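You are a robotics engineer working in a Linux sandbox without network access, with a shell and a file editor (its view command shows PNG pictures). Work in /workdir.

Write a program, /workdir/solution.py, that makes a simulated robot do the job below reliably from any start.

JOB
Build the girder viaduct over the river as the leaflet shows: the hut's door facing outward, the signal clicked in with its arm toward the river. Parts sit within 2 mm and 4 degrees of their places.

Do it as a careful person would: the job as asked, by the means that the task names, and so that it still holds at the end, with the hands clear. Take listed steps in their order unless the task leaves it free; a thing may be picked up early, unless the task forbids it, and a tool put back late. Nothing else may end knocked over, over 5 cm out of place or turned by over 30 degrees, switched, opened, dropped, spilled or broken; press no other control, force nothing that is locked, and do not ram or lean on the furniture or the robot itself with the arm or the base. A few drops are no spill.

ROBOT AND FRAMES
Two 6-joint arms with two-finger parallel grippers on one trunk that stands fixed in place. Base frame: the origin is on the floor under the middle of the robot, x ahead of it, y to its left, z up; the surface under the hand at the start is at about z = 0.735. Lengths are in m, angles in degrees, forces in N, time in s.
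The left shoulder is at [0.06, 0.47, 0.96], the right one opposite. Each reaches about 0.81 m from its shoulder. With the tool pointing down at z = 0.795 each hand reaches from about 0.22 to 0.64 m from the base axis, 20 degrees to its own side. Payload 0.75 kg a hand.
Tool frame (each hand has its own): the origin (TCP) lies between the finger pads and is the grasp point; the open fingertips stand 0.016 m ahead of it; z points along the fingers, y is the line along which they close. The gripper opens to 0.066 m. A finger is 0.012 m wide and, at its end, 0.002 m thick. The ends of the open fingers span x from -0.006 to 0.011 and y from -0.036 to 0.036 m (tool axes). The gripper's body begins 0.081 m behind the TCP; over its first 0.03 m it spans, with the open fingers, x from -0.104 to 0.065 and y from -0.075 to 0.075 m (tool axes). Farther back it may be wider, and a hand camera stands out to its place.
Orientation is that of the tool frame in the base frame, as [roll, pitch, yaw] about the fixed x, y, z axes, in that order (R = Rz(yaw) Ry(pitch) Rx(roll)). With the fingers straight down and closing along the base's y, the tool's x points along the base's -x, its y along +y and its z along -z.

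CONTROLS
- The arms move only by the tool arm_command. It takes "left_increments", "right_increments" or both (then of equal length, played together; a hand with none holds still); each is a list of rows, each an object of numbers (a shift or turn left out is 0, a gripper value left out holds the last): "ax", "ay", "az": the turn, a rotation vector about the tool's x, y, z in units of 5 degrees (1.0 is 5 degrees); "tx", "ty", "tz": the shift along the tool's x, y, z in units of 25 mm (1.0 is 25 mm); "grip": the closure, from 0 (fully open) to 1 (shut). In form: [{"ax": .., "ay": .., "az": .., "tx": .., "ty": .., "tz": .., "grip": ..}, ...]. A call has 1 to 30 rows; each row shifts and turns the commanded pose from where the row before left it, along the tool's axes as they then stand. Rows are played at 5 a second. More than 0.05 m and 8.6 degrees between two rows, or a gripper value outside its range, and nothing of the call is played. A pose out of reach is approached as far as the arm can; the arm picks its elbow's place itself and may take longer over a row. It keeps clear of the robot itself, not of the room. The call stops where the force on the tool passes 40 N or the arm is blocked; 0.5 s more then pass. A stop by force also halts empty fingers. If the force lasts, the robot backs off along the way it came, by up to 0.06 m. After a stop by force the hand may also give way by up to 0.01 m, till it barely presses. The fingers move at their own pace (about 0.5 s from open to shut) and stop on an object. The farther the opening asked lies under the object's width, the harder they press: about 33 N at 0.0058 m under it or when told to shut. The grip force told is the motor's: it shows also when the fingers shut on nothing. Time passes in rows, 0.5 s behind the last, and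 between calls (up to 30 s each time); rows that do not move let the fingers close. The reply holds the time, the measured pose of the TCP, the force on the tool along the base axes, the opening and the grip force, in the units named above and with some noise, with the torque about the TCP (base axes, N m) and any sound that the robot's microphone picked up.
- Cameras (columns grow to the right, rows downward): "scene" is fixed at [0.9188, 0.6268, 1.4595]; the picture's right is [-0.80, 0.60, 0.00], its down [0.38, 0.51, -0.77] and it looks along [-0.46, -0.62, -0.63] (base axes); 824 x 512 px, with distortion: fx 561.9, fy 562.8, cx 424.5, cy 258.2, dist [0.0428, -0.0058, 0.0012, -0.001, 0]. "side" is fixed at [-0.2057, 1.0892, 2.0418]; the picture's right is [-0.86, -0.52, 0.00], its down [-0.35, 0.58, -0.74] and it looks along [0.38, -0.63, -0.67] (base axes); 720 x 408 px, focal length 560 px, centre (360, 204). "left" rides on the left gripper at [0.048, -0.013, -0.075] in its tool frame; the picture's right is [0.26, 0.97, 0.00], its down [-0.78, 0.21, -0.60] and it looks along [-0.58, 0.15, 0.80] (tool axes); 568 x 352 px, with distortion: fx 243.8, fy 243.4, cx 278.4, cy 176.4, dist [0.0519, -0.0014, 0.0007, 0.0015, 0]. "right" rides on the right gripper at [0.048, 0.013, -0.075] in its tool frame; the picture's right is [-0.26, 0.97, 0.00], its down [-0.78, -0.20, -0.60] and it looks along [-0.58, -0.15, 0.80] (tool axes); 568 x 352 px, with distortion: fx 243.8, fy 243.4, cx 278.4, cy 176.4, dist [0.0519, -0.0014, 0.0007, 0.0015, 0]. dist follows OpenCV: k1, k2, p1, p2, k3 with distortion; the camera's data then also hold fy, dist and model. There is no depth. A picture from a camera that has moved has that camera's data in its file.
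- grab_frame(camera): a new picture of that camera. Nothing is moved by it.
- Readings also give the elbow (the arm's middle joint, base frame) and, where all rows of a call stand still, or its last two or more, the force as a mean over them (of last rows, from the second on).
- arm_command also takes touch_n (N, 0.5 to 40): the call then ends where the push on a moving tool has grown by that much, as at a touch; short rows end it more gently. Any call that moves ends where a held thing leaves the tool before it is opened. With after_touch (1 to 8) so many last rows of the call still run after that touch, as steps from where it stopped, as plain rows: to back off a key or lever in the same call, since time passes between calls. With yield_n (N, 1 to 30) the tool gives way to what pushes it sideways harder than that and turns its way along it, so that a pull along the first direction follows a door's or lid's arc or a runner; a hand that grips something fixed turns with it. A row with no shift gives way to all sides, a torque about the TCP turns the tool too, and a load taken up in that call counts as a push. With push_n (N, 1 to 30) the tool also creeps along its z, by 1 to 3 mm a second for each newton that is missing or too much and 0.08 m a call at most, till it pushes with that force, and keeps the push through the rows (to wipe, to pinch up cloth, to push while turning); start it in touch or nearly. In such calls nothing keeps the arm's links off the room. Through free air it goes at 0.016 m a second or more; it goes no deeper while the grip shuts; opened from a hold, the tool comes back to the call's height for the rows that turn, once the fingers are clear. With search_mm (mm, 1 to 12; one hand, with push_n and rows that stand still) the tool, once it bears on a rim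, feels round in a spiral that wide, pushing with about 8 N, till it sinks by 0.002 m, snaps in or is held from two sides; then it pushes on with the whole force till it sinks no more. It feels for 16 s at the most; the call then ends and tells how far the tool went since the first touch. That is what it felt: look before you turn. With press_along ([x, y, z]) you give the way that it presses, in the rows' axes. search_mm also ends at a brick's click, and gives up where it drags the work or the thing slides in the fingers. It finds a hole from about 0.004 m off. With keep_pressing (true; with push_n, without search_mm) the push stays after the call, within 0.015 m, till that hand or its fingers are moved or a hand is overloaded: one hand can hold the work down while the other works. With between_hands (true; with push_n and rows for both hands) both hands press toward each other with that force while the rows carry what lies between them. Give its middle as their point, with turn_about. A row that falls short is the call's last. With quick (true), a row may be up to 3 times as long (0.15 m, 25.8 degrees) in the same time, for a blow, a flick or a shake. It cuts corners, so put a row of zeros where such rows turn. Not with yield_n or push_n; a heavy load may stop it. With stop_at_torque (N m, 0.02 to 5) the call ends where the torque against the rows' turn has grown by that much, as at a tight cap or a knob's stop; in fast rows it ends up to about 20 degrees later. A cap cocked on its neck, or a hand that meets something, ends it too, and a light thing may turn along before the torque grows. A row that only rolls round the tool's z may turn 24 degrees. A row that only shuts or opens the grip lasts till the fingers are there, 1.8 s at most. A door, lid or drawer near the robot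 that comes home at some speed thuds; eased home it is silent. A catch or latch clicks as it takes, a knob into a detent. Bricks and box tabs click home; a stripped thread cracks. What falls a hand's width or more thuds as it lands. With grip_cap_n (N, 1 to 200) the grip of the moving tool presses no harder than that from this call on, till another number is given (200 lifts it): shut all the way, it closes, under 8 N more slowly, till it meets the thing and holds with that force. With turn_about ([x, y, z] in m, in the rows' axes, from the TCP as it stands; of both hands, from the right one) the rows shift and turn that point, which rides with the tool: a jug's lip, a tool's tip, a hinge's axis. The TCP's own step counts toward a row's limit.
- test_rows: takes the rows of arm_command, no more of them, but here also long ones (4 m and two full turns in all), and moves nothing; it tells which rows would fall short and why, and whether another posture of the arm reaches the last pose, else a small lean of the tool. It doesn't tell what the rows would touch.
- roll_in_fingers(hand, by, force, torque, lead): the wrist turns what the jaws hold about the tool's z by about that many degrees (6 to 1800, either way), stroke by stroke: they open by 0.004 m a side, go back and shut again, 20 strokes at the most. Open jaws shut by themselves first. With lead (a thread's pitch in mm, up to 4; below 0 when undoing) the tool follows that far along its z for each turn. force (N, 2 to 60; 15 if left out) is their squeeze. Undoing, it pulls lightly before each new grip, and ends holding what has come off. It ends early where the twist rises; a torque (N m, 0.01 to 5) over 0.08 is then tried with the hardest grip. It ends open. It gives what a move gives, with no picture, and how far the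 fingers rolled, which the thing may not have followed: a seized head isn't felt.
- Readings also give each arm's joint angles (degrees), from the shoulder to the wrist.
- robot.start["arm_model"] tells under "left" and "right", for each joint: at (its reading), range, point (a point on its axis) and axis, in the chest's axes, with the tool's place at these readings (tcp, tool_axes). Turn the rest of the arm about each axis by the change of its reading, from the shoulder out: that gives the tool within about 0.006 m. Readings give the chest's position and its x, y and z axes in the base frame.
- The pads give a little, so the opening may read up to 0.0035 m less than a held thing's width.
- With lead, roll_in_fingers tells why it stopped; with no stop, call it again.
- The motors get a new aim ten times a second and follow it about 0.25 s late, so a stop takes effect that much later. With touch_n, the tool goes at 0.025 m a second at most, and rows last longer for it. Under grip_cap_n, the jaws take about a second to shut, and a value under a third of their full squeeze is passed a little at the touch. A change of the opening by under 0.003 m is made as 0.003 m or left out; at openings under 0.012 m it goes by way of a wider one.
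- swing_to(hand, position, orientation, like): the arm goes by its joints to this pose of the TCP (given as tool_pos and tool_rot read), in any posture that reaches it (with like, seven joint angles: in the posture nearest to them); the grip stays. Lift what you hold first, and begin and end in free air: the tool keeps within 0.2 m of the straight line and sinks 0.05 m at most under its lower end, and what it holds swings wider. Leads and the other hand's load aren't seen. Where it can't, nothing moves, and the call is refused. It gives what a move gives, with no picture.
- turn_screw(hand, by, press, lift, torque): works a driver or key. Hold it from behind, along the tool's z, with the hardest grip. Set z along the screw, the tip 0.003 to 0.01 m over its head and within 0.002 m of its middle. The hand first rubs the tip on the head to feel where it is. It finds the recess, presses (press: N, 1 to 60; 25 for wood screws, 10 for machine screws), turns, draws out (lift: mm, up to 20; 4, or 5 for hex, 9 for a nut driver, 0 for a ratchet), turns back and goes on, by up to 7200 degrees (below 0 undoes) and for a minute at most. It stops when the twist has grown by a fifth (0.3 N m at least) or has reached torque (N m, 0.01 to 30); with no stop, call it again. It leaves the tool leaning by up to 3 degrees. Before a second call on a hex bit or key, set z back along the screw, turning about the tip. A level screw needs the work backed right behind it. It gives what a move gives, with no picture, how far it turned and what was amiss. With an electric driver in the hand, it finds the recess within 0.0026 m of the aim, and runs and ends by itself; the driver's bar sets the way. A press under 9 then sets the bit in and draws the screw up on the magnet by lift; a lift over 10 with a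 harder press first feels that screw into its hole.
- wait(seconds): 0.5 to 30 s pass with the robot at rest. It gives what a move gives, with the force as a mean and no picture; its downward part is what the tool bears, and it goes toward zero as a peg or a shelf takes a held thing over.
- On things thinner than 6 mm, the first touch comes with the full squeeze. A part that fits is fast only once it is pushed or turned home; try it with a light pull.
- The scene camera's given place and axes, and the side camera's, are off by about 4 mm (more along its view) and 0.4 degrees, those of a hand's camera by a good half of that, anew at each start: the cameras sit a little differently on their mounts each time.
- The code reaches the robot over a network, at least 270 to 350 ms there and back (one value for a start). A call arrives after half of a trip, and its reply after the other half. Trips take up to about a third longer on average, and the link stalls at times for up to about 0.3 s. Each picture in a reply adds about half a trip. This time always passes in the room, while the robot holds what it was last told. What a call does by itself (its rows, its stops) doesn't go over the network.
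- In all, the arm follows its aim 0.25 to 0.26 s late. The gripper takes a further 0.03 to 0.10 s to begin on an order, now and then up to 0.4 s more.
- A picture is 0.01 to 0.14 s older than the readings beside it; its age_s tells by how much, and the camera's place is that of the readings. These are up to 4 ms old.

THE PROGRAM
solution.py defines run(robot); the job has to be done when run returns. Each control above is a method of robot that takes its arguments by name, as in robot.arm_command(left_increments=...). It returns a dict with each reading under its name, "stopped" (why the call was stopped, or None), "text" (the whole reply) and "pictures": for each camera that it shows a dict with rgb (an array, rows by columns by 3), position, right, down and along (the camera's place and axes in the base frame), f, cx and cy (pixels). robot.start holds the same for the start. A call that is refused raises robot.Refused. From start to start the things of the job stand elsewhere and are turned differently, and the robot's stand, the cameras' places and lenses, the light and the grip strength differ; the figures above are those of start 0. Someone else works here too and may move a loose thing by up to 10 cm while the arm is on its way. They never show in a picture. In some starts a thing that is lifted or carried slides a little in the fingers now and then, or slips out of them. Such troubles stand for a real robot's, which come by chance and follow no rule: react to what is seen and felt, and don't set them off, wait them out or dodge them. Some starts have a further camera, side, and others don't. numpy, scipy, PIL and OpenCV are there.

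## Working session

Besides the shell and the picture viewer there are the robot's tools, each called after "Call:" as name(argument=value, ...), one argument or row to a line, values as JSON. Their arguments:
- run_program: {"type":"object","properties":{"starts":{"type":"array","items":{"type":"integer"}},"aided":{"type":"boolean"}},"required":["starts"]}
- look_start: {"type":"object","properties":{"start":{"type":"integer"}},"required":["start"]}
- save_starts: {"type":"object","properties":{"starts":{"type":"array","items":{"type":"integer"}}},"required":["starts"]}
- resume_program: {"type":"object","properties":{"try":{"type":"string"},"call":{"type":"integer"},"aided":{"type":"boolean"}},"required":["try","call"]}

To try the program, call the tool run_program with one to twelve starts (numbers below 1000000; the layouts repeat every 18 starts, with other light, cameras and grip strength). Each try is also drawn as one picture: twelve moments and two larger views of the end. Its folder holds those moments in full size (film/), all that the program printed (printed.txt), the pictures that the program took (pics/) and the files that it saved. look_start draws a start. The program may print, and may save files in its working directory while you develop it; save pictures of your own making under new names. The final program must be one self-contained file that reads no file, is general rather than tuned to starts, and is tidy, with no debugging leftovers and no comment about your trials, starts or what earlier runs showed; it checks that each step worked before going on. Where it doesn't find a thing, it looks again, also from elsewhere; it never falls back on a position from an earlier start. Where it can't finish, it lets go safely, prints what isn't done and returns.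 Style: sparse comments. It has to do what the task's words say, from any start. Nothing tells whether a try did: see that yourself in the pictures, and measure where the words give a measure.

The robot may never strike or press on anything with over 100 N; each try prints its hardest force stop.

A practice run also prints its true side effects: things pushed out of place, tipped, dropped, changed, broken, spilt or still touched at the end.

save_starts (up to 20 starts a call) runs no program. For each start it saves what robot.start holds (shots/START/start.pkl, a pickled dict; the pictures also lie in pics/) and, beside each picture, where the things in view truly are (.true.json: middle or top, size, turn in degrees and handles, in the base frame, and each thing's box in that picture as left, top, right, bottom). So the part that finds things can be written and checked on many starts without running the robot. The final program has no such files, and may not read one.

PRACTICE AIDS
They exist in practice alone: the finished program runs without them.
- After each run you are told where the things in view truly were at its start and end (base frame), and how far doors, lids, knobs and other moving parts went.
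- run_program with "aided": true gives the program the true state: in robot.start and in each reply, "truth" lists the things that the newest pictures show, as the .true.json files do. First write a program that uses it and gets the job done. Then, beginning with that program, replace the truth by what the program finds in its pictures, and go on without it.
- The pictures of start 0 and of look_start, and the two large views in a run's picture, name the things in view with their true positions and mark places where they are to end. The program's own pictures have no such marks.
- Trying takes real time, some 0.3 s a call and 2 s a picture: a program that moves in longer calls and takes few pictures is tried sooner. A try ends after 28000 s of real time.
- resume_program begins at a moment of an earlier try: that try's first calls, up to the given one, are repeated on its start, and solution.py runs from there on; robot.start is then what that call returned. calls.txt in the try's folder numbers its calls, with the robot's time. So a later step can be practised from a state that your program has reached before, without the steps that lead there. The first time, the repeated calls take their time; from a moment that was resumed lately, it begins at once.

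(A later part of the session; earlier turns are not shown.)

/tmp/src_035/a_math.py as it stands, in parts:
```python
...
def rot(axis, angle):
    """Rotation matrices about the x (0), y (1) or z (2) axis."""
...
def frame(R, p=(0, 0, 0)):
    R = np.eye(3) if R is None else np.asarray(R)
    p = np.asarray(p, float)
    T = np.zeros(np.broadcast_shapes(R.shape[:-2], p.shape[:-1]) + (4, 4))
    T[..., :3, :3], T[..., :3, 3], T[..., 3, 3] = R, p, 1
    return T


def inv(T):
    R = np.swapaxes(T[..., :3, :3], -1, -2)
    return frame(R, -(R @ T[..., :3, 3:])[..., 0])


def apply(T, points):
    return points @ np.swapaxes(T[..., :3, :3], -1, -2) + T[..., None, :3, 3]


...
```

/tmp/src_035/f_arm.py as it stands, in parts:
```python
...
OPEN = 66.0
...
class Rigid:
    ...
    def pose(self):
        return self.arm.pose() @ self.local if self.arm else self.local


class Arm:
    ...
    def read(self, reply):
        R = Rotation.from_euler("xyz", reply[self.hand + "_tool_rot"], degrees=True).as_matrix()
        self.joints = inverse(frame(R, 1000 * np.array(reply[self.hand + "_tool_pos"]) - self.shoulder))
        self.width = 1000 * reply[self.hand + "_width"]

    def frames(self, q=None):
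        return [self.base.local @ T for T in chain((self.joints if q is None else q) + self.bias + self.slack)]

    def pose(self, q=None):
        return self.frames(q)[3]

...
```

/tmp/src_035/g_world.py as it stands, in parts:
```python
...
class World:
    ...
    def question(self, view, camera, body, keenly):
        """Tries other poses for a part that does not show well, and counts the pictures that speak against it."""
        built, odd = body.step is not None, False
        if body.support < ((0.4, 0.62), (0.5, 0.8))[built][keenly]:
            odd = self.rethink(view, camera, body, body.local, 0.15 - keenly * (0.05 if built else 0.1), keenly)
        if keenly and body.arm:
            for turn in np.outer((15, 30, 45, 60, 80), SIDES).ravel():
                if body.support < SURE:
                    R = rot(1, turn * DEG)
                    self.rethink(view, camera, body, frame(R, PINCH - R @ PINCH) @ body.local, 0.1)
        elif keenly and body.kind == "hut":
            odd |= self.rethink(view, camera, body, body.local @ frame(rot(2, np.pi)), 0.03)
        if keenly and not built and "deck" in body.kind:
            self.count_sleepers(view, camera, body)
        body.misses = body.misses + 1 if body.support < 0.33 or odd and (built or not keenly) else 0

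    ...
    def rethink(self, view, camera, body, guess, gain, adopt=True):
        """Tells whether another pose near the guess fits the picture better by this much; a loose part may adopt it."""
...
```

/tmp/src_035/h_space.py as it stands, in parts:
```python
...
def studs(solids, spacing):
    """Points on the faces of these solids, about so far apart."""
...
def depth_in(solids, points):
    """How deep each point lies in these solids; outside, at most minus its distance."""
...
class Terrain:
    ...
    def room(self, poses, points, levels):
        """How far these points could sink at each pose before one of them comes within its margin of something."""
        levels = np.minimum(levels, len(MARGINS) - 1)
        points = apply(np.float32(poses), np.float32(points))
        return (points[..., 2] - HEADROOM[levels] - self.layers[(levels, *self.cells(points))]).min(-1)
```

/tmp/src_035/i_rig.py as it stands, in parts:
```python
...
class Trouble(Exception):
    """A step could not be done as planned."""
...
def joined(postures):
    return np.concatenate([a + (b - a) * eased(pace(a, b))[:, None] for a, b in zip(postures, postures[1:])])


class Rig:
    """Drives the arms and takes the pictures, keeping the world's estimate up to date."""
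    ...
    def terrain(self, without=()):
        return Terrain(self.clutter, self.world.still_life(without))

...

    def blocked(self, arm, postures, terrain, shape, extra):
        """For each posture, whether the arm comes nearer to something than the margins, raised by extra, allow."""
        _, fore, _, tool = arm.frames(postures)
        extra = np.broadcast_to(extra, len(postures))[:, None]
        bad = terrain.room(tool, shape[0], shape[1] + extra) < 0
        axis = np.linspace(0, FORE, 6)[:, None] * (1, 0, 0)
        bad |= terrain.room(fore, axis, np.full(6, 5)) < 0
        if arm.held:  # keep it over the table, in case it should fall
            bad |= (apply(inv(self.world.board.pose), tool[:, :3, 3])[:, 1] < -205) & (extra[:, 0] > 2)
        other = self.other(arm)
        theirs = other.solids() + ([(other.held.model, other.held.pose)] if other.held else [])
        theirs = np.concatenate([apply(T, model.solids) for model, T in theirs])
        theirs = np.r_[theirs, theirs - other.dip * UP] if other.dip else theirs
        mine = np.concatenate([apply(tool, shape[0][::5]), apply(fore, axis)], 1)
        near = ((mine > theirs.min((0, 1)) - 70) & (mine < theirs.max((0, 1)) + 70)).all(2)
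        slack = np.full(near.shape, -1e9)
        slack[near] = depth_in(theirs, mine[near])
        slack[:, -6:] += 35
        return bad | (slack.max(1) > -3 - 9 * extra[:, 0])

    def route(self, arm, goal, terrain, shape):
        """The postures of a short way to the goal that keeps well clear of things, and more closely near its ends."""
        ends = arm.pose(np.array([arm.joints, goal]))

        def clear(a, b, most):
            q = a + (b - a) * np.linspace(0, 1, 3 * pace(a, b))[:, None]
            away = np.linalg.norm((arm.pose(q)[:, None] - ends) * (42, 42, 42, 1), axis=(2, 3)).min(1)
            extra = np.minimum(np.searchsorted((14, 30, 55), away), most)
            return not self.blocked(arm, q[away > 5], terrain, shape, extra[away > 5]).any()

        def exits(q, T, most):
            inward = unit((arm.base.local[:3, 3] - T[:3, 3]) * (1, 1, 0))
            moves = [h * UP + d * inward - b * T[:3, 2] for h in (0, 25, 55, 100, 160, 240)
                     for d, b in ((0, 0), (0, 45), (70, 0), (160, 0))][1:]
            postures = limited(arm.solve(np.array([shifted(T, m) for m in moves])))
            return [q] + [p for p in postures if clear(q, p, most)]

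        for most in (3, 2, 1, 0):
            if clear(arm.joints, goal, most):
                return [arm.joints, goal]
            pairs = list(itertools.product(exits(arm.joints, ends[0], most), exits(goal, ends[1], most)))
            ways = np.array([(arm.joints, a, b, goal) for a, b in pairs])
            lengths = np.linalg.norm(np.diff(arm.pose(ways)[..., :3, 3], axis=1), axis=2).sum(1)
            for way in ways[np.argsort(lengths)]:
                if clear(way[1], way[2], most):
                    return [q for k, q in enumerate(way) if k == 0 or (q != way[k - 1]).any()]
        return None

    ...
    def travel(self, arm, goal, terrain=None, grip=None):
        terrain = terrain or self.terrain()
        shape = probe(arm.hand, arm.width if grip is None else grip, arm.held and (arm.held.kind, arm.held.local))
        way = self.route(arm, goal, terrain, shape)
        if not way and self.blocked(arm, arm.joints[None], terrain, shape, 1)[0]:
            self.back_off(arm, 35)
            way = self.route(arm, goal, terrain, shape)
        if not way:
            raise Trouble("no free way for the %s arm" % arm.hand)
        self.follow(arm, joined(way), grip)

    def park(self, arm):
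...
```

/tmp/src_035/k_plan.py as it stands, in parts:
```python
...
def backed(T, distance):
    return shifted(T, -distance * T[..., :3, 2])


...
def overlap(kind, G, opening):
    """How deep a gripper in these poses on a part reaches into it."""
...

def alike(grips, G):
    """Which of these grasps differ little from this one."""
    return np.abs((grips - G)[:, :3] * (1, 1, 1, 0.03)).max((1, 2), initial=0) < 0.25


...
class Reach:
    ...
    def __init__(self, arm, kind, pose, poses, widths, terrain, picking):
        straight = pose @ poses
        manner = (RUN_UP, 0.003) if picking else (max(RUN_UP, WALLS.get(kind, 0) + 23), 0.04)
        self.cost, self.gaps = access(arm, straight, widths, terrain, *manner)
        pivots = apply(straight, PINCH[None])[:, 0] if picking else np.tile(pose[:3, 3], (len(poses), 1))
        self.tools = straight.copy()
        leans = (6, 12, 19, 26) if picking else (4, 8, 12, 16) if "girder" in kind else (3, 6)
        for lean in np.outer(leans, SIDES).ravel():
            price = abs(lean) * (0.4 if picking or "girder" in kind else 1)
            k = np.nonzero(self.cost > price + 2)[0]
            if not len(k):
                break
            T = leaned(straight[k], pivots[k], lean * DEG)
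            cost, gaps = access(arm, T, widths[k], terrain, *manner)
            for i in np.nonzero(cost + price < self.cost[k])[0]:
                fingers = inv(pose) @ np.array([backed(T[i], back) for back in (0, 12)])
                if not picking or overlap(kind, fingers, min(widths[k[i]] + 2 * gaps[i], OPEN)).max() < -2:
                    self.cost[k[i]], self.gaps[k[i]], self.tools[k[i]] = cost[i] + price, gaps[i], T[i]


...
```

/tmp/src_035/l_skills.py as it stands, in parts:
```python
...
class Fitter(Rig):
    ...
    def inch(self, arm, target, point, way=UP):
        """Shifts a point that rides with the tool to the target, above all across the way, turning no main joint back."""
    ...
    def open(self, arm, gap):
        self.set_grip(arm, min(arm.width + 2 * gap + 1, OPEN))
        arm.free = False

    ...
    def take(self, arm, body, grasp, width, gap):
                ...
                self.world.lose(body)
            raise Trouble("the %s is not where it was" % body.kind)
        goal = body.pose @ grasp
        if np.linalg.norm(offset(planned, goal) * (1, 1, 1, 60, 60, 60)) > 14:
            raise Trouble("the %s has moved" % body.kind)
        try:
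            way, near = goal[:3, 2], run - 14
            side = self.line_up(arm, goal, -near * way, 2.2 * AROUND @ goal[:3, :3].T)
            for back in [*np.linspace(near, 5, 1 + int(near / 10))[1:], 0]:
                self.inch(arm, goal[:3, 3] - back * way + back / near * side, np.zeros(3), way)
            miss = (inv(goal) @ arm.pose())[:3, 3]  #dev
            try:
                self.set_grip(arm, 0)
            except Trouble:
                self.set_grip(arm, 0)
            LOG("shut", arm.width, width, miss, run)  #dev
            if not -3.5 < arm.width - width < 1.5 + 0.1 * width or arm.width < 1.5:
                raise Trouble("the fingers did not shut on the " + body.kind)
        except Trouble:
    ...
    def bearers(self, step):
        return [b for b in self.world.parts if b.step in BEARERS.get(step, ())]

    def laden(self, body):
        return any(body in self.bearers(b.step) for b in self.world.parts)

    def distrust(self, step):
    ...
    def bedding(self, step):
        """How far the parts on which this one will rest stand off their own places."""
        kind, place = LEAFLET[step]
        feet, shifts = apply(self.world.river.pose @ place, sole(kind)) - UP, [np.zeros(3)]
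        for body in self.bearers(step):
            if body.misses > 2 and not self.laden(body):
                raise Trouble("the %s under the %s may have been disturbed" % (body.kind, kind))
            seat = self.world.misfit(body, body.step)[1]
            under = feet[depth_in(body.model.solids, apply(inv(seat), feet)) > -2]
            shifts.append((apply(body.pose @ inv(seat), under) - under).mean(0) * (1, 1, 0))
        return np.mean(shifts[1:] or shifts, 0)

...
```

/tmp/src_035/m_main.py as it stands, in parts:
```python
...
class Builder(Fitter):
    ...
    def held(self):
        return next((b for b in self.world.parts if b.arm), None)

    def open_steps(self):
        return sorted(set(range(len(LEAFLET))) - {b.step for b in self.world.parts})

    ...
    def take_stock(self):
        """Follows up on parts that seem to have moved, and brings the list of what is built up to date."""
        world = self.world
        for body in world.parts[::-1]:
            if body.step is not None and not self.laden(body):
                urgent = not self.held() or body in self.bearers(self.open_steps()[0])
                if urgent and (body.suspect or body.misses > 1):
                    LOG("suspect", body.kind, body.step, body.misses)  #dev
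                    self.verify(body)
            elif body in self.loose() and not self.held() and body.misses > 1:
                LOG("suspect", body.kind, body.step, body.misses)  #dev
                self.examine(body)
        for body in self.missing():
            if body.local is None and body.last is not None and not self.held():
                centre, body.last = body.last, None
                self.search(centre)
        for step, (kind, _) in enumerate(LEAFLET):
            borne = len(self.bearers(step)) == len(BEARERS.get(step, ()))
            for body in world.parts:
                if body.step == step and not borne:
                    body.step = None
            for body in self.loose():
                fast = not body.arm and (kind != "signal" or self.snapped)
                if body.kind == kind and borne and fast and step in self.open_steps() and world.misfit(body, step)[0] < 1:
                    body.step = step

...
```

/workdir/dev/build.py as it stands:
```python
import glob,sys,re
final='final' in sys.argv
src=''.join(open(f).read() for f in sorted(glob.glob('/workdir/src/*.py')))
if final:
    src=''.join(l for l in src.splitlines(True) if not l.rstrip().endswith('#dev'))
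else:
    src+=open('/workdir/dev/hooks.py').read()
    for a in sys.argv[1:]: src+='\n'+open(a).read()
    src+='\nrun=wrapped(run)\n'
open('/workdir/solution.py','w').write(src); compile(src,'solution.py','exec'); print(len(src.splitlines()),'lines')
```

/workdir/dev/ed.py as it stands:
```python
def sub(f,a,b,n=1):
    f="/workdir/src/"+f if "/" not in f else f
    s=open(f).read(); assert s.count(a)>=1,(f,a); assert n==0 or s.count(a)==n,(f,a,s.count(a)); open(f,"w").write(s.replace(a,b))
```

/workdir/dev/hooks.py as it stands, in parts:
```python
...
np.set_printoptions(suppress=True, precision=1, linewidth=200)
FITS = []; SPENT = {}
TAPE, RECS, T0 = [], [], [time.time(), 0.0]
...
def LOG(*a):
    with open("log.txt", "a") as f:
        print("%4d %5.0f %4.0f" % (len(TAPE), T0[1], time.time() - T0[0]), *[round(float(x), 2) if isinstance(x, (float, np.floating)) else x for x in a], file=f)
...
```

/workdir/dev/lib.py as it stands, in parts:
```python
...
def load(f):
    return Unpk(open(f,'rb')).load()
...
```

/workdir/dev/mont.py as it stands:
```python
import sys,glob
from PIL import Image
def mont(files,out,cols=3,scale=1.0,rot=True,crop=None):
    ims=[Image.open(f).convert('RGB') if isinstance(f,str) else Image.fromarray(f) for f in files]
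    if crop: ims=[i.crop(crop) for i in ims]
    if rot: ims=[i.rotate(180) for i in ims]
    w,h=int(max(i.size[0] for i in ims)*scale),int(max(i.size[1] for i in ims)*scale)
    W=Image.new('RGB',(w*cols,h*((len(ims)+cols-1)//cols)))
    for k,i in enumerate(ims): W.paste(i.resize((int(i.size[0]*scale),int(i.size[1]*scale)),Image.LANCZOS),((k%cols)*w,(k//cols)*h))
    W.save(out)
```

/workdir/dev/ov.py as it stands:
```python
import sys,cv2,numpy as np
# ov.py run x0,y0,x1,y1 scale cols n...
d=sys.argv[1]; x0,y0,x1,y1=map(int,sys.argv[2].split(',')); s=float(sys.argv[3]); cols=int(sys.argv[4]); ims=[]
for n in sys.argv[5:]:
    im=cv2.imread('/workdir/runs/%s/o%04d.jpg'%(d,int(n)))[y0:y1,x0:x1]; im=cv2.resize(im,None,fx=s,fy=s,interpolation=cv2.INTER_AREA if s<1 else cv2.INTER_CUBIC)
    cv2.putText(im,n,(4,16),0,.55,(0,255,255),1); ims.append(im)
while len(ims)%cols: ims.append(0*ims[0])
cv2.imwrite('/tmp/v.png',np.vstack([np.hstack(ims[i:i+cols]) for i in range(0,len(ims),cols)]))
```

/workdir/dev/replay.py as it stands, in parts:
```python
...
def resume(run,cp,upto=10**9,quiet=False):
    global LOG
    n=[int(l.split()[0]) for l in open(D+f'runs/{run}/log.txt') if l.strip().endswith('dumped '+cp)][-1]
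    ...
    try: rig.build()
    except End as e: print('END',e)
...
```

View /tmp/v.png

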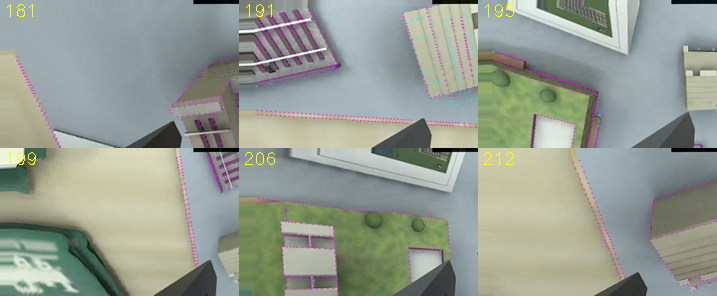

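```bash
cd /workdir && python dev/ov.py 035_start63 0,0,1136,704 0.55 2 181 191 && sed -n '95,96p' runs/035_start63/log.txt | cut -c1-200 && ls runs/035_start63/film | head -14 && python - <<'E'
import pickle,numpy as np
np.set_printoptions(suppress=True,precision=1,linewidth=200)
st,T=pickle.load(open('/workdir/runs/035_start63/tape.pkl','rb'))
for i in range(176,187):
    n,k,r=T[i]
    if 'right_tool_rot' in r: print(i+1,n,r['clock'],np.array(r['right_tool_pos'])*1000,r['right_tool_rot'],r['right_joint angles'])
E
```

```text
 181   471  685    side [-0.2 -2.2 -0.2] runs [ 0.4  5.  -3.2 -0.  -1.8  0.3] straight [ 0.2  4.8 -2.8  0.  -2.   0.1]
 185   482  700 STOP right stopped in row 9 (right hand): the held thing left the tool; the commanded pose is now the measured one stopped in row 9 (right hand): the held thing left the tool; the comm
00_0s.png
01_57s.png
02_95s.png
03_183s.png
04_297s.png
05_425s.png
06_645s.png
07_843s.png
08_1041s.png
09_1288s.png
10_1508s.png
11_1794s.png
177 arm_command 461.6 [ 354.6 -473.9 1155.1] [178.7, 25.5, 179.0] [-1.9, -26.5, 0.0, 100.9, 1.7, 80.1, -1.2]
178 arm_command 468.7 [ 655.4 -330.1  836.8] [-168.5, -1.9, -62.6] [12.9, 53.6, 0.0, 47.5, 1.1, 67.3, -105.1]
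179 arm_command 470.0 [ 656.9 -329.6  830.7] [-168.4, -2.1, -61.7] [12.9, 54.4, 0.0, 47.1, 1.1, 66.7, -106.0]
180 wait 471.3 [ 657.1 -329.5  830.7] [-168.4, -2.1, -61.7] [12.9, 54.4, 0.0, 47.1, 1.1, 66.7, -106.0]
182 arm_command 475.3 [ 659.4 -328.4  826.4] [-167.4, -1.7, -63.0] [12.8, 54.5, 0.0, 47.8, 1.5, 65.0, -104.9]
183 arm_command 476.9 [ 664.5 -325.9  824.8] [-166.1, -2.1, -63.0] [12.9, 55.1, 0.0, 47.3, 1.5, 63.6, -104.9]
184 arm_command 479.2 [ 674.1 -321.   813.6] [-164.1, -2.6, -62.8] [13.2, 57.1, 0.0, 45.8, 1.5, 60.9, -104.9]
185 arm_command 482.1 [ 681.6 -318.3  811.8] [-162.2, -3.1, -63.0] [13.3, 57.8, 0.0, 45.2, 1.5, 58.9, -104.8]
186 arm_command 483.2 [ 681.6 -318.2  811.9] [-162.2, -3.1, -62.9] [13.3, 57.8, 0.0, 45.2, 1.5, 58.9, -104.8]
187 arm_command 486.3 [ 667.  -324.6  855.2] [-162.5, -3.1, -62.8] [13.1, 50.5, 0.0, 51.0, 1.4, 60.8, -105.2]
```

View /tmp/v.png

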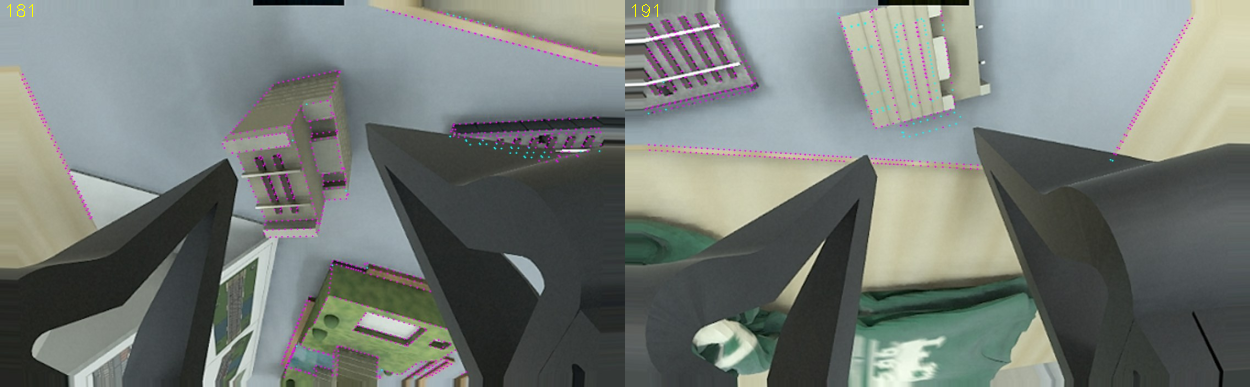

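```bash
cd /workdir && awk '$1>=235 && $1<=357' runs/035_start59/log.txt | grep -v "   side" | awk '!/^ *[0-9]+ +[0-9]+ +[0-9]+ +(14.5|11.5|8.5) /' | cut -c1-5,17-150 | grep -v "   top" | tail -62; grep -n "low pier" runs/035_start59/log.txt | head -14 | cut -c1-160 | tail -7
```

```text
 252 look right 0.78 long girder 0.63 moved -0.2 -0.2 0.9 0.6 0.2 -0.1 
 257        6 -0.4 1.2 5.5 0.1 -0.1 0.2
 258        2.5 -0.2 0.5 4.9 -0.1 -0.2 0.1
 260 look left 0.76 long girder 0.71 moved 0.1 0.2 -0.4 -0.4 0.2 -0.0 
 262 look right 0.78 long girder 0.64 moved 0.2 -0.2 0.2 0.4 -0.4 -0.0 
 262    proud 3.28 -0.7 0.2 2.9 -0.3 0.0 0.2
 263        1 -0.2 0.3 1.3 -0.3 -0.1 0.1
 265 look left 0.76 long girder 0.7 moved -0.1 0.2 -0.4 -0.4 0.3 0.1 
 267 look right 0.77 long girder 0.62 moved 0.1 -0.2 0.4 0.5 -0.2 -0.1 
 267    proud 1.59 -0.2 0.1 1.2 -0.3 -0.1 0.2
 267 IN long girder after 3 trim [-0.2  0.6  0. ]
 273 look left 0.79 long girder 0.76 moved 0.1 0.1 0.2 0.0 0.1 0.1 [('short deck', 0.21)]
 273    verified long girder 1
 273    misfit 0.1 -0.1 0.2 0.1 -0.0 0.1
 273 dumped s5
 273 PLAN [5] long girder  l w8 c[12, 0, 11] > lean 0 tilt 10 lee 16 elb 50 gap 7 cost 1.1
 277 look left 0.61 long girder 0.79 moved 0.3 -0.1 0.2 -0.3 0.0 0.1 
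 282 shut 6.8 8 [-0.8 -0.5  0.1] 36.0
 285 look left 0.61 long girder 0.78 moved 1.3 0.6 -0.1 -2.1 -0.2 -0.3 
 285 PLAN [5] long girder  l w7 c[13, 0, 10] > lean 0 tilt 11 lee 18 elb 54 gap 7 cost 0.7
 288    rethought long girder 4 0.21 0.67 7.8 2.5 2.9 0.4 8.8 3.3
 288 look left 0.76 long girder 0.73 moved -1.6 -0.4 2.1 0.5 -3.8 -0.5 [('long girder', 0.21)]
 294        6 2.7 -0.2 10.8 -0.9 -0.6 0.4
 297    rethought long girder 4 0.06 0.71 0.4 0.0 2.8 0.6 6.9 1.1
 297 look left 0.77 long girder 0.79 moved 0.6 0.5 0.1 -1.5 2.8 -0.1 [('long girder', 0.06)]
 302        6 2.0 0.8 7.4 -0.5 -0.5 0.4
 303        2.5 2.3 0.4 7.5 -0.8 -0.8 0.5
 309    rethought long girder 4 0.25 0.71 -0.6 -0.2 2.7 1.4 7.7 1.1
 309 look left 0.77 long girder 0.77 moved 0.2 0.3 0.1 -0.8 0.8 -0.1 [('long girder', 0.25)]
 311    rethought low pier 1 0.41 0.77 -5.6 0.4 3.1 0.5 8.1 -0.2
 311    rethought long girder 4 0.41 0.69 -1.8 -3.2 1.4 -0.7 6.2 0.9
 311 look right 0.75 long girder 0.68 moved -1.0 -0.8 1.4 2.7 -1.3 0.7 [('low pier', 0.41), ('long girder', 0.41)]
 316        6 1.0 -0.6 6.2 -0.3 -0.3 0.3
 317        2.5 0.4 -0.3 2.1 -0.4 -0.4 0.6
 319    rethought long girder 4 0.44 0.68 -0.8 -0.1 2.3 1.0 6.1 0.4
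 319 look left 0.8 long girder 0.79 moved 1.2 0.2 -0.6 -0.3 2.0 -0.3 
 321    rethought low pier 1 0.43 0.77 -6.2 0.3 3.1 0.6 7.6 0.7
 321 look right 0.77 long girder 0.63 moved 0.2 -0.7 -0.4 2.0 0.4 0.4 
 321    proud 6.43 1.1 -1.4 3.4 -2.8 -2.1 0.7
 324 look left 0.81 long girder 0.77 moved -0.0 -0.1 -0.6 0.1 1.2 -0.1 
 326    rethought low pier 1 0.43 0.77 -6.8 0.7 2.7 0.2 8.6 0.9
 326 look right 0.76 long girder 0.71 moved -0.7 -0.0 1.0 0.3 -1.1 0.2 
 330        6 1.4 0.4 5.5 -0.4 -0.6 0.4
 331        2.5 0.9 -0.2 4.5 -0.7 -0.7 0.5
 333    rethought long girder 4 0.43 0.68 -0.4 -1.0 2.0 -1.8 4.6 -0.3
 333 look left 0.8 long girder 0.78 moved 0.8 -0.0 -0.8 0.0 2.0 -0.1 
 335    rethought low pier 1 0.44 0.77 -6.6 0.7 2.7 0.0 8.3 0.5
 335 look right 0.76 long girder 0.67 moved -0.1 -0.2 0.1 0.7 -0.1 0.2 
 335    proud 5.85 1.3 0.0 3.1 -2.5 -1.3 0.6
 338 look left 0.8 long girder 0.78 moved 0.4 0.5 -0.4 -1.6 0.7 -0.1 
 340    rethought low pier 1 0.45 0.76 -6.8 1.0 3.0 0.0 8.5 0.5
 340 look right 0.74 long girder 0.72 moved -0.3 0.0 0.4 0.2 -0.5 0.1 
 345        6 1.0 0.1 5.1 -0.3 -0.4 0.3
 346        2.5 0.9 -0.2 4.6 -0.5 -0.5 0.4
 348    rethought long girder 4 0.35 0.68 -0.3 -0.0 1.6 -1.0 2.8 -0.1
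 348 look left 0.81 long girder 0.78 moved 0.4 -0.1 -0.5 -0.0 0.7 -0.2 [('long girder', 0.35)]
 350    rethought low pier 1 0.45 0.77 -6.6 0.6 2.8 0.1 8.4 0.4
 350 look right 0.75 long girder 0.65 moved -0.4 -0.5 0.6 1.6 -0.5 0.3 
 350    proud 5.49 1.6 -0.1 4.7 -0.7 -2.1 0.6
 353 look left 0.82 long girder 0.78 moved 0.3 0.5 -0.3 -1.6 0.3 -0.1 
 355    rethought low pier 1 0.45 0.78 -6.9 0.7 2.8 0.1 8.6 0.6
 355 look right 0.76 long girder 0.69 moved -0.3 -0.0 0.4 0.2 -0.6 0.1 
74: 127   328  347 look left 0.79 low pier 0.77 moved 0.3 -0.1 -0.3 0.3 0.3 0.1 
76: 127   328  347 IN low pier after 2 trim [-0.3  0.2  0. ]
77: 131   335  354 look left 0.8 low pier 0.8 moved 0.1 -0.2 -0.0 -0.0 -0.2 -0.1 
78: 131   335  354    verified low pier 1
208: 311   725  802    rethought low pier 1 0.41 0.77 -5.6 0.4 3.1 0.5 8.1 -0.2
210: 311   725  802 look right 0.75 long girder 0.68 moved -1.0 -0.8 1.4 2.7 -1.3 0.7 [('low pier', 0.41), ('long girder', 0.41)]
221: 321   739  826    rethought low pier 1 0.43 0.77 -6.2 0.3 3.1 0.6 7.6 0.7
```

```bash
cd /workdir && python dev/ov.py 035_start59 0,0,1136,704 0.55 2 273 288 && python - <<'E'
import pickle,numpy as np
np.set_printoptions(suppress=True,precision=1,linewidth=200)
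st,T=pickle.load(open('/workdir/runs/035_start59/tape.pkl','rb'))
for i in range(266,295):
    n,k,r=T[i]
    if n=='arm_command':
        h='left' if 'left_increments' in k else 'right'
        print(i+1,h,len(k[h+'_increments']),r['clock'],np.array(r[h+'_tool_pos'])*1000,r[h+'_tool_rot'],r[h+'_joint angles'],r[h+'_width'],r.get('heard'))
E
cat dev/replay.py | head -40
```

```text
268 left 1 633.7 [517.6  51.4 836.5] [-179.9, 27.3, 89.4] [35.5, 52.7, 0.0, 52.9, 25.6, 60.7, -65.2] 0.0218 None
269 right 30 640.6 [ 377.6 -456.1 1150.9] [178.8, 26.5, -177.8] [1.6, -23.0, 0.0, 99.5, 1.5, 77.2, -0.9] 0.0402 None
270 right 5 642.5 [ 358.8 -471.4 1156.1] [179.6, 26.1, -179.5] [-0.9, -26.1, 0.0, 100.6, 1.0, 79.4, -1.5] 0.0402 None
271 left 9 645.2 [517.3  70.  867. ] [-179.8, 26.8, 89.1] [34.0, 48.0, 0.0, 55.7, 25.0, 63.4, -65.8] 0.0218 None
274 left 30 655.1 [430.5  71.4 851.3] [-169.2, -8.0, -142.6] [43.6, 38.3, 0.0, 73.8, 11.1, 58.8, 76.8] 0.0218 None
275 left 21 660.1 [394.2  72.7 805.5] [-178.9, -8.5, -90.6] [48.0, 39.2, 0.0, 81.2, 6.3, 52.7, 133.9] 0.0218 None
278 left 10 665.1 [392.9  70.7 788.9] [-179.0, -9.2, -90.2] [48.1, 40.8, 0.0, 81.9, 7.2, 50.0, 133.6] 0.0218 None
279 left 3 666.6 [391.9  69.1 779.5] [-179.3, -8.9, -90.3] [48.3, 42.1, 0.0, 81.5, 7.2, 49.5, 133.7] 0.0218 None
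280 left 3 668.0 [393.4  67.8 772.1] [-179.2, -9.0, -90.2] [48.3, 43.2, 0.0, 81.0, 7.2, 48.7, 133.7] 0.0218 None
281 left 2 669.3 [393.3  67.7 766.4] [-179.1, -8.9, -90.2] [48.3, 43.9, 0.0, 81.0, 7.2, 48.1, 133.7] 0.0218 None
282 left 1 670.6 [393.2  66.8 766.3] [-179.0, -9.0, -90.4] [48.4, 43.9, 0.0, 81.0, 7.1, 48.0, 133.6] 0.0068 None
283 left 7 672.9 [393.6  68.5 792.5] [-178.7, -8.7, -90.5] [48.4, 40.8, 0.0, 81.0, 6.2, 51.0, 134.4] 0.0068 None
286 left 8 677.8 [488.3  67.2 861.6] [-176.9, -8.9, -91.1] [41.6, 48.6, 0.0, 52.0, 5.1, 71.3, 129.4] 0.0068 None
289 left 11 683.5 [493.6  71.3 853.7] [-177.3, -12.9, -90.8] [39.8, 47.5, 0.0, 56.1, 9.0, 66.3, 126.4] 0.0068 None
290 left 12 686.8 [492.4  67.3 857.7] [-176.9, -13.0, -91.3] [40.2, 47.4, 0.0, 55.4, 8.9, 66.7, 126.5] 0.0068 None
291 left 3 688.3 [491.9  68.4 851.2] [-176.9, -13.2, -91.1] [40.2, 47.5, 0.0, 56.8, 9.1, 65.3, 126.3] 0.0068 None
292 left 2 689.6 [492.   69.3 847.7] [-176.9, -13.2, -91.1] [40.1, 47.5, 0.0, 57.4, 9.2, 64.5, 126.1] 0.0068 None
293 left 1 690.8 [492.4  69.1 847.2] [-176.7, -13.3, -91.2] [40.1, 47.5, 0.0, 57.5, 9.2, 64.3, 126.0] 0.0068 None
294 left 2 692.2 [492.5  68.4 847. ] [-176.4, -13.7, -91.1] [40.1, 47.2, 0.0, 58.1, 9.3, 63.4, 126.0] 0.0068 None
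295 left 13 695.6 [492.6  68.  858.5] [-176.7, -12.8, -91.3] [40.3, 47.3, 0.0, 55.6, 8.6, 66.6, 126.6] 0.0068 None
# replay.py RUN CHECKPOINT : the builder from a checkpoint on, fed with the tape (valid while it decides the same)
exec(open('/workdir/dev/lib.py').read())
import faulthandler,traceback; faulthandler.enable()
class End(BaseException): pass
class Tape:
    class Refused(Exception): pass
    def __init__(s,run,n,upto=10**9):
        s.f=open(D+f'runs/{run}/tape.bin','rb'); s.n=n; s.upto=upto
        for _ in range(n): pickle.load(s.f)
    def __getattr__(s,name):
        def call(**k):
            if s.n>=s.upto: raise End('upto')
            try: n,kk,r,_=pickle.load(s.f)
            except EOFError: raise End('tape over')
            s.n+=1
            if n!=name or (n=='arm_command' and list(k)!=list(kk)): raise End('diverged at %d: %s vs %s'%(s.n,name,n))
            return r
        return call
def DESC(p):
    out = ['%s w%.0f c%s' % (a.hand[0], p.widths[k], np.round(apply(p.poses[k], PINCH[None])[0]).astype(int).tolist()) for a, k, _ in p.legs]
    if p.legs:
        a, k, _ = p.legs[-1]; T = p.end @ p.poses[k]
        out.append('lean %.0f tilt %.0f lee %.0f elb %.0f gap %.0f' % (np.linalg.norm(offset(p.end, p.goal)[3:]) / DEG, np.arccos(-T[2, 2]) / DEG, leeway(a.solve(T)) / DEG, a.solve(T)[2] / DEG, p.gap))
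    return ' > '.join(out) + ' cost %.1f' % p.cost
def resume(run,cp,upto=10**9,quiet=False):
    global LOG
    n=[int(l.split()[0]) for l in open(D+f'runs/{run}/log.txt') if l.strip().endswith('dumped '+cp)][-1]
    rig=load(D+f'runs/{run}/{cp}.pkl'); rig.robot=Tape(run,n,upto); thaw(rig.lenses.values())
    LOG=(lambda *a:None) if quiet else lambda *a:print(rig.robot.n,*[round(float(x),2) if isinstance(x,(float,np.floating)) else x for x in a])
    try: rig.build()
    except End as e: print('END',e)
    return rig
if __name__=='__main__':
    rig=resume(sys.argv[1],sys.argv[2],int(sys.argv[3]) if len(sys.argv)>3 else 10**9)
    print('MB',__import__("resource").getrusage(0).ru_maxrss//1024)
```

View /tmp/v.png

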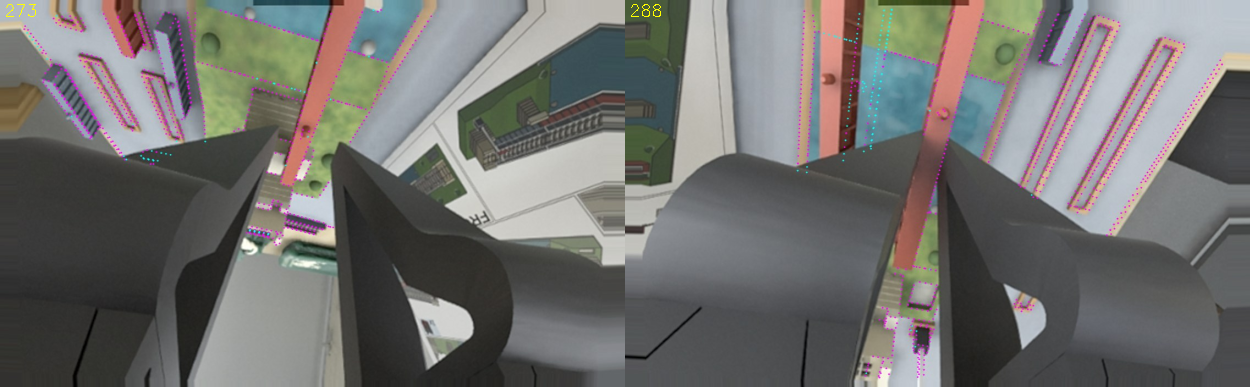

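```bash
cd /workdir && cat > /tmp/t1.py <<'E'
import sys
sys.argv=['x']
exec(open('/workdir/dev/replay.py').read().replace("__name__=='__main__'","False"))
orig=Rig.follow
def follow(self,arm,postures,grip=None):
    if self.robot.n==285:
        w=self.world
        print('rows',len(postures))
        Q=np.r_[[arm.joints],postures]
        for t in np.linspace(0,1,21):
            q=Q[0]+(Q[-1]-Q[0])*t
            pts=apply(arm.pose(q)@arm.held.local,studs(arm.held.model.solids,2))
            out=[]
            for b in w.parts:
                if b.step in (0,1,4): out.append('%s %.1f'%(b.kind,-depth_in(apply(b.pose,b.model.solids),pts).max()))
            if t>0.5: print('%.2f'%t,arm.pose(q)[:3,3].round(),pts[:,2].min().round(1),out)
    return orig(self,arm,postures,grip)
Rig.follow=follow
resume('035_start59','s5',286,True)
E
python /tmp/t1.py
```

```text
END upto
```

```bash
cd /workdir && sed -i 's/    if self.robot.n==285:/    print(self.robot.n,len(postures))\n    if self.robot.n>=284:/' /tmp/t1.py && sed -i "s/286,True/287,True/" /tmp/t1.py && python /tmp/t1.py; grep -n "def load" -A8 dev/lib.py | head -30
```

```text
753 28
rows 28
Trying again: 'NoneType' object has no attribute 'local'
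753 28
rows 28
Trying again: 'NoneType' object has no attribute 'local'
753 45
rows 45
Trying again: 'NoneType' object has no attribute 'local'
753 24
rows 24
Trying again: 'NoneType' object has no attribute 'local'
753 27
rows 27
Trying again: 'NoneType' object has no attribute 'local'
753 47
rows 47
Trying again: 'NoneType' object has no attribute 'local'
753 47
rows 47
Trying again: 'NoneType' object has no attribute 'local'
753 42
rows 42
Trying again: 'NoneType' object has no attribute 'local'
753 42
rows 42
Trying again: 'NoneType' object has no attribute 'local'
753 45
rows 45
Trying again: 'NoneType' object has no attribute 'local'
33:def load(f):
34-    return Unpk(open(f,'rb')).load()
35-def thaw(views):
36-    for v in views: v.rgb=v.rgb.astype(np.float32); v.grain=np.median(np.linalg.norm((v.rgb[::4, 2::2] - v.rgb[::4, :-2:2]) @ CHANNELS.T, axis=2))
37-    return views
38-def survey_of(d):
39-    w,V=load(d+'/survey.pkl'); thaw(V)
40-    st,tape=pickle.load(open(d+'/tape.pkl','rb')); P=[r['pictures'][k['camera']] for n,k,r in tape if n=='grab_frame']
41-    for v,p in zip(V,P):
```

```bash
cd /workdir && sed -i 's/    print(self.robot.n,len(postures))/    pass/; s/self.robot.n>=284/self.robot.n==285/' /tmp/t1.py && sed -i "s/'s5',287/'s4',286/" /tmp/t1.py && grep -n "dumped s4" runs/035_start59/log.txt; python /tmp/t1.py 2>&1 | head -20
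```

```text
128: 210   516  559 dumped s4
rows 8
0.55 [454.  64. 832.] 807.5 ['tall pier 25.0', 'low pier 25.3', 'long girder 34.3']
0.60 [459.  64. 836.] 811.1 ['tall pier 20.1', 'low pier 20.5', 'long girder 28.4']
0.65 [464.  64. 839.] 814.6 ['tall pier 15.4', 'low pier 15.8', 'long girder 23.9']
0.70 [468.  65. 843.] 818.2 ['tall pier 10.9', 'low pier 11.3', 'long girder 21.2']
0.75 [473.  65. 846.] 821.8 ['tall pier 6.3', 'low pier 6.7', 'long girder 19.1']
0.80 [478.  66. 850.] 825.4 ['tall pier 5.6', 'low pier 5.4', 'long girder 17.1']
0.85 [482.  67. 854.] 829.0 ['tall pier 9.2', 'low pier 9.0', 'long girder 14.9']
0.90 [486.  68. 857.] 832.7 ['tall pier 12.8', 'low pier 12.7', 'long girder 17.3']
0.95 [491.  69. 861.] 836.3 ['tall pier 16.4', 'low pier 16.3', 'long girder 21.0']
1.00 [495.  70. 864.] 840.0 ['tall pier 20.1', 'low pier 19.9', 'long girder 20.0']
END upto
```

```bash
cd /workdir && grep -n " hut\|'hut" runs/035_start65/log.txt | head -8 | cut -c1-200; python dev/ov.py 035_start65 200,0,900,450 0.6 3 785 796 827; ls runs/035_start65/o07[6-9]*
```

```text
16:  56   166  173 search None 0.7 missing ['hut', 'signal'] [('signal', 0.68)]
454: 744  1679 1913 PLAN [13] hut  l w20 c[7, 0, 21] > r w20 c[-7, 0, 10] > l w30 c[0, 0, 21] > lean 0 tilt 20 lee 18 elb 94 gap 7 cost 28.2
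455: 748  1701 1926 look left 0 hut 0.72 moved 0.4 0.1 -0.0 0.9 -0.9 -0.2 
458: 757  1716 1936 look left 0 hut 0.74 moved -0.3 -0.1 -0.4 -1.0 -2.3 -1.0 
459: 757  1716 1948 PLAN [13] hut  l w20 c[10, 0, 19] > r w20 c[-7, 0, 10] > l w30 c[0, 0, 21] > lean 0 tilt 20 lee 18 elb 94 gap 7 cost 27.9
460: 761  1734 1962 look left 0.8 hut 0.75 moved -0.1 0.1 -0.0 -0.4 -0.6 -0.3 
461: 765  1744 1970 look right 0.69 hut 0.67 moved -0.2 -0.0 0.2 0.9 0.6 0.0 
464: 777  1770 1993 look right 0.76 hut 0.64 moved 0.1 -0.0 -0.5 -1.0 -2.6 -0.2 
runs/035_start65/o0761.jpg
runs/035_start65/o0765.jpg
runs/035_start65/o0777.jpg
runs/035_start65/o0780.jpg
runs/035_start65/o0784.jpg
runs/035_start65/o0796.jpg[ WARN:0@0.029] global loadsave.cpp:275 findDecoder imread_('/workdir/runs/035_start65/o0785.jpg'): can't open/read file: check file path/integrity
Traceback (most recent call last):
  File "/workdir/dev/ov.py", line 5, in <module>
    im=cv2.imread('/workdir/runs/%s/o%04d.jpg'%(d,int(n)))[y0:y1,x0:x1]; im=cv2.resize(im,None,fx=s,fy=s,interpolation=cv2.INTER_AREA if s<1 else cv2.INTER_CUBIC)
       ~~~~~~~~~~~~~~~~~~~~~~~~~~~~~~~~~~~~~~~~~~~~~~~~~~~^^^^^^^^^^^^^
TypeError: 'NoneType' object is not subscriptable
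```

```bash
cd /workdir && python dev/ov.py 035_start65 300,80,900,480 0.6 3 748 765 777 784 802 827
```

```text
(no output)
```

View /tmp/v.png

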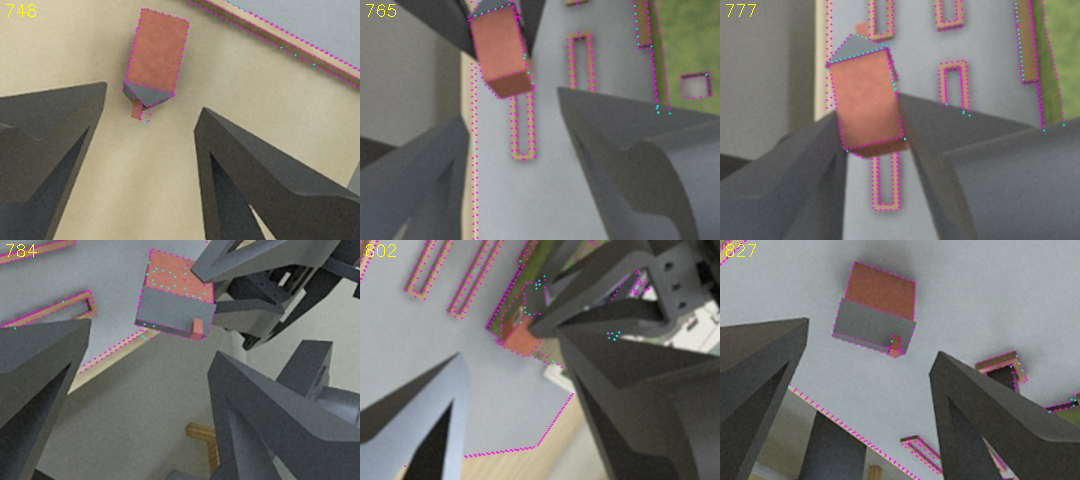

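```bash
cd /workdir && cat > /tmp/edit3.py <<'E'
import sys
sys.path.insert(0,"dev")
from ed import sub
# 1 wider berth for load and fingertips
sub("i_rig.py",'''    def blocked(self, arm, postures, terrain, shape, extra):
        """For each posture, whether the arm comes nearer to something than the margins, raised by extra, allow."""
        _, fore, _, tool = arm.frames(postures)
        extra = np.broadcast_to(extra, len(postures))[:, None]
        bad = terrain.room(tool, shape[0], shape[1] + extra) < 0
''','''    def blocked(self, arm, postures, terrain, shape, extra, least=0):
        """For each posture, whether the arm comes nearer to something than its margins allow, raised by extra and to least."""
        _, fore, _, tool = arm.frames(postures)
        extra, least = (np.broadcast_to(n, len(postures))[:, None] for n in (extra, least))
        bad = terrain.room(tool, shape[0], np.maximum(shape[1] + extra, least)) < 0
''')
sub("i_rig.py",'''            extra = np.minimum(np.searchsorted((14, 30, 55), away), most)
            return not self.blocked(arm, q[away > 5], terrain, shape, extra[away > 5]).any()
''','''            q, away = q[away > 5], away[away > 5]
            extra, least = np.searchsorted((14, 30, 55), away), np.searchsorted((6, 12, 21, 38), away)
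            return not self.blocked(arm, q, terrain, shape, np.minimum(extra, most[0]), np.minimum(least, most[1])).any()
''')
sub("i_rig.py",'''        for most in (3, 2, 1, 0):
            if clear(arm.joints, goal, most):
''','''        for most in ((3, 4), (3, 3), (3, 0), (2, 0), (1, 0), (0, 0)):
            ROUTED[:] = most  #dev
            if clear(arm.joints, goal, most):
''')
sub("i_rig.py",'''        self.follow(arm, joined(way), grip)
''','''        LOG("   route", ROUTED, len(way), bool(arm.held)) if ROUTED != [3, 4] else None  #dev
        self.follow(arm, joined(way), grip)
''')
sub("/workdir/dev/hooks.py","FITS = []; SPENT","FITS = []; ROUTED = []; SPENT")
# 2 the whole way in of a leaning grasp
sub("k_plan.py",'''                fingers = inv(pose) @ np.array([backed(T[i], back) for back in (0, 12)])
                if not picking or overlap(kind, fingers, min(widths[k[i]] + 2 * gaps[i], OPEN)).max() < -2:
                    self.cost''','''                if not picking or straddles(kind, inv(pose) @ T[i], min(widths[k[i]] + 2 * gaps[i], OPEN)):
                    self.cost''')
sub("k_plan.py",'''def alike(grips, G):''','''def straddles(kind, G, opening):
    """Whether the open fingers pass clear of a part all the way into this pose on it."""
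    ways = (np.array([backed(G, back) for back in backs]) for backs in ((0, 12), (22, 32, 42, 52)))
    return all(overlap(kind, way, opening).max() < -room for way, room in zip(ways, (2, 3.5)))


def alike(grips, G):''')
# 3 stop when the fingers land on something
sub("l_skills.py",'''            for back in [*np.linspace(near, 5, 1 + int(near / 10))[1:], 0]:
                self.inch(arm, goal[:3, 3] - back * way + back / near * side, np.zeros(3), way)
''','''            backs = [*np.linspace(near, 5, 1 + int(near / 10)), 0]
            for reached, back in zip(backs, backs[1:]):
                lag = (goal - arm.pose())[:3, 3] @ way - reached
                LOG("   lag", reached, lag) if lag > 3.5 else None  #dev
                if lag > 8:
                    raise Trouble("the fingers have met something on their way to the " + body.kind)
                self.inch(arm, goal[:3, 3] - back * way + back / near * side, np.zeros(3), way)
''')
# 4 a bearer that has been knocked, with what lies on it
sub("l_skills.py",'''    def laden(self, body):
        return any(body in self.bearers(b.step) for b in self.world.parts)
''','''    def burden(self, body):
        return [b for b in self.world.parts if body in self.bearers(b.step)]
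''')
sub("l_skills.py",'''body.misses > 2 and not self.laden(body):''','''body.misses > 2 and all(b.suspect for b in self.burden(body)):''')
sub("m_main.py",'''            if body.step is not None and not self.laden(body):
                urgent = not self.held() or body in self.bearers(self.open_steps()[0])
''','''            if body.step is not None and not self.burden(body):
                urgent = not self.held() or {body, *self.bearers(body.step)} & set(self.bearers(self.open_steps()[0]))
''')
# 5 the hut's back and front, in the hand too
sub("g_world.py",'''        if keenly and body.arm:
            for turn''','''        if keenly and body.kind == "hut":
            odd |= self.rethink(view, camera, body, body.local @ frame(rot(2, np.pi)), 0.03)
        if keenly and body.arm:
            for turn''')
sub("g_world.py",'''        elif keenly and body.kind == "hut":
            odd |= self.rethink(view, camera, body, body.local @ frame(rot(2, np.pi)), 0.03)
        if keenly and not built''','''        if keenly and not built''')
E
python /tmp/edit3.py && python dev/lint.py; grep -n "laden" src/*.py; grep -n "FITS" dev/lib.py
```

```text
unused names [('__len__', [561])]
undefined []
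unread attrs []
2487 lines; >125: []
comments 56 docstrings 124
47:FITS=[]
```

```bash
cd /workdir && sed -i 's/^FITS=\[\]/FITS=[]; ROUTED=[]/' dev/lib.py && sed -i 's/for t in np.linspace(0,1,21):/for t,q in enumerate(Q):/; s/            q=Q\[0\]+(Q\[-1\]-Q\[0\])\*t/            pass/' /tmp/t1.py && python /tmp/t1.py 2>&1 | head -20; (python dev/dry.py 0 1 2 3 4 5 6 7 8 > /tmp/d1.txt 2>&1 &) ; python dev/dry.py 9 10 11 12 13 14 15 16 17 > /tmp/d2.txt 2>&1; sleep 20; cat /tmp/d1.txt /tmp/d2.txt | sed 's#/[0-9]*##g' | cut -c1-160
```

```text
END diverged at 226: arm_command vs wait
0 3:32 2:12 2:16 1:0 1:10 1:7 1:14 1:8 1:18 1:2 2:23 2:22 1:3 3:29 2:13 64s
1 1:0 2:12 2:13 1:0 1:2 1:3 1:0 1:1 1:2 1:1 1:1 2:13 1:0 3:29 2:11 26s
2 1:0 1:5 2:14 1:4 1:4 1:3 1:2 1:2 1:3 1:3 1:3 2:12 1:1 1:1 2:11 12s
3 1:0 1:2 2:16 1:0 1:1 1:5 1:1 1:1 1:0 1:2 1:0 2:14 1:0 1:0 2:12 20s
4 1:0 1:2 2:13 1:0 1:1 1:2 1:0 1:1 1:1 1:3 1:0 2:13 1:0 1:0 2:12 16s
5 1:0 1:3 2:14 1:0 1:0 1:1 1:0 1:2 1:0 1:2 1:1 2:14 1:0 1:0 2:12 14s
6 1:0 1:3 2:14 1:0 1:0 1:1 1:2 1:1 1:2 1:3 1:0 2:14 1:1 1:1 1:9 9s
7 1:0 1:10 2:13 3:23 1:2 1:2 1:0 1:1 1:0 1:1 1:2 2:13 1:0 1:1 2:11 32s
8 1:0 2:13 2:12 1:0 1:0 1:1 1:5 1:1 1:0 1:1 1:2 1:2 1:0 1:0 2:12 25s
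9 1:1 2:12 2:15 1:7 1:8 1:6 1:3 1:1 1:0 1:2 1:6 2:13 1:2 1:0 2:12 28s
10 1:1 2:12 2:14 1:0 1:7 1:5 1:2 1:1 1:1 1:4 1:6 2:13 1:0 1:1 2:12 23s
11 1:0 1:1 2:25 3:29 1:4 1:3 1:0 1:1 2:25 1:6 1:1 2:13 4:55 3:28 2:13 56s
12 1:0 1:1 2:16 1:1 1:1 1:1 1:0 1:1 1:9 1:5 1:4 2:13 1:7 1:1 2:11 24s
13 1:0 1:3 2:13 1:0 1:1 1:1 1:0 1:1 1:0 1:2 1:1 2:13 1:0 1:1 2:12 15s
14 1:0 1:1 2:14 1:3 1:0 1:11 1:0 1:1 1:6 1:3 1:0 2:25 2:14 1:0 1:8 12s
15 1:8 2:12 2:13 1:0 1:1 1:20 1:2 1:3 1:0 1:5 1:4 1:4 1:0 1:2 2:12 17s
16 1:1 2:15 2:12 1:0 1:1 1:1 1:4 1:2 1:0 1:1 2:16 1:5 1:0 1:0 2:12 27s
17 1:0 2:13 2:26 1:0 1:3 1:7 1:0 1:1 1:4 1:3 1:2 2:12 1:2 1:9 2:11 23s
```

```bash
cd /workdir && python dev/build.py && cp -r src /tmp/src_036
```

```text
2615 lines
```

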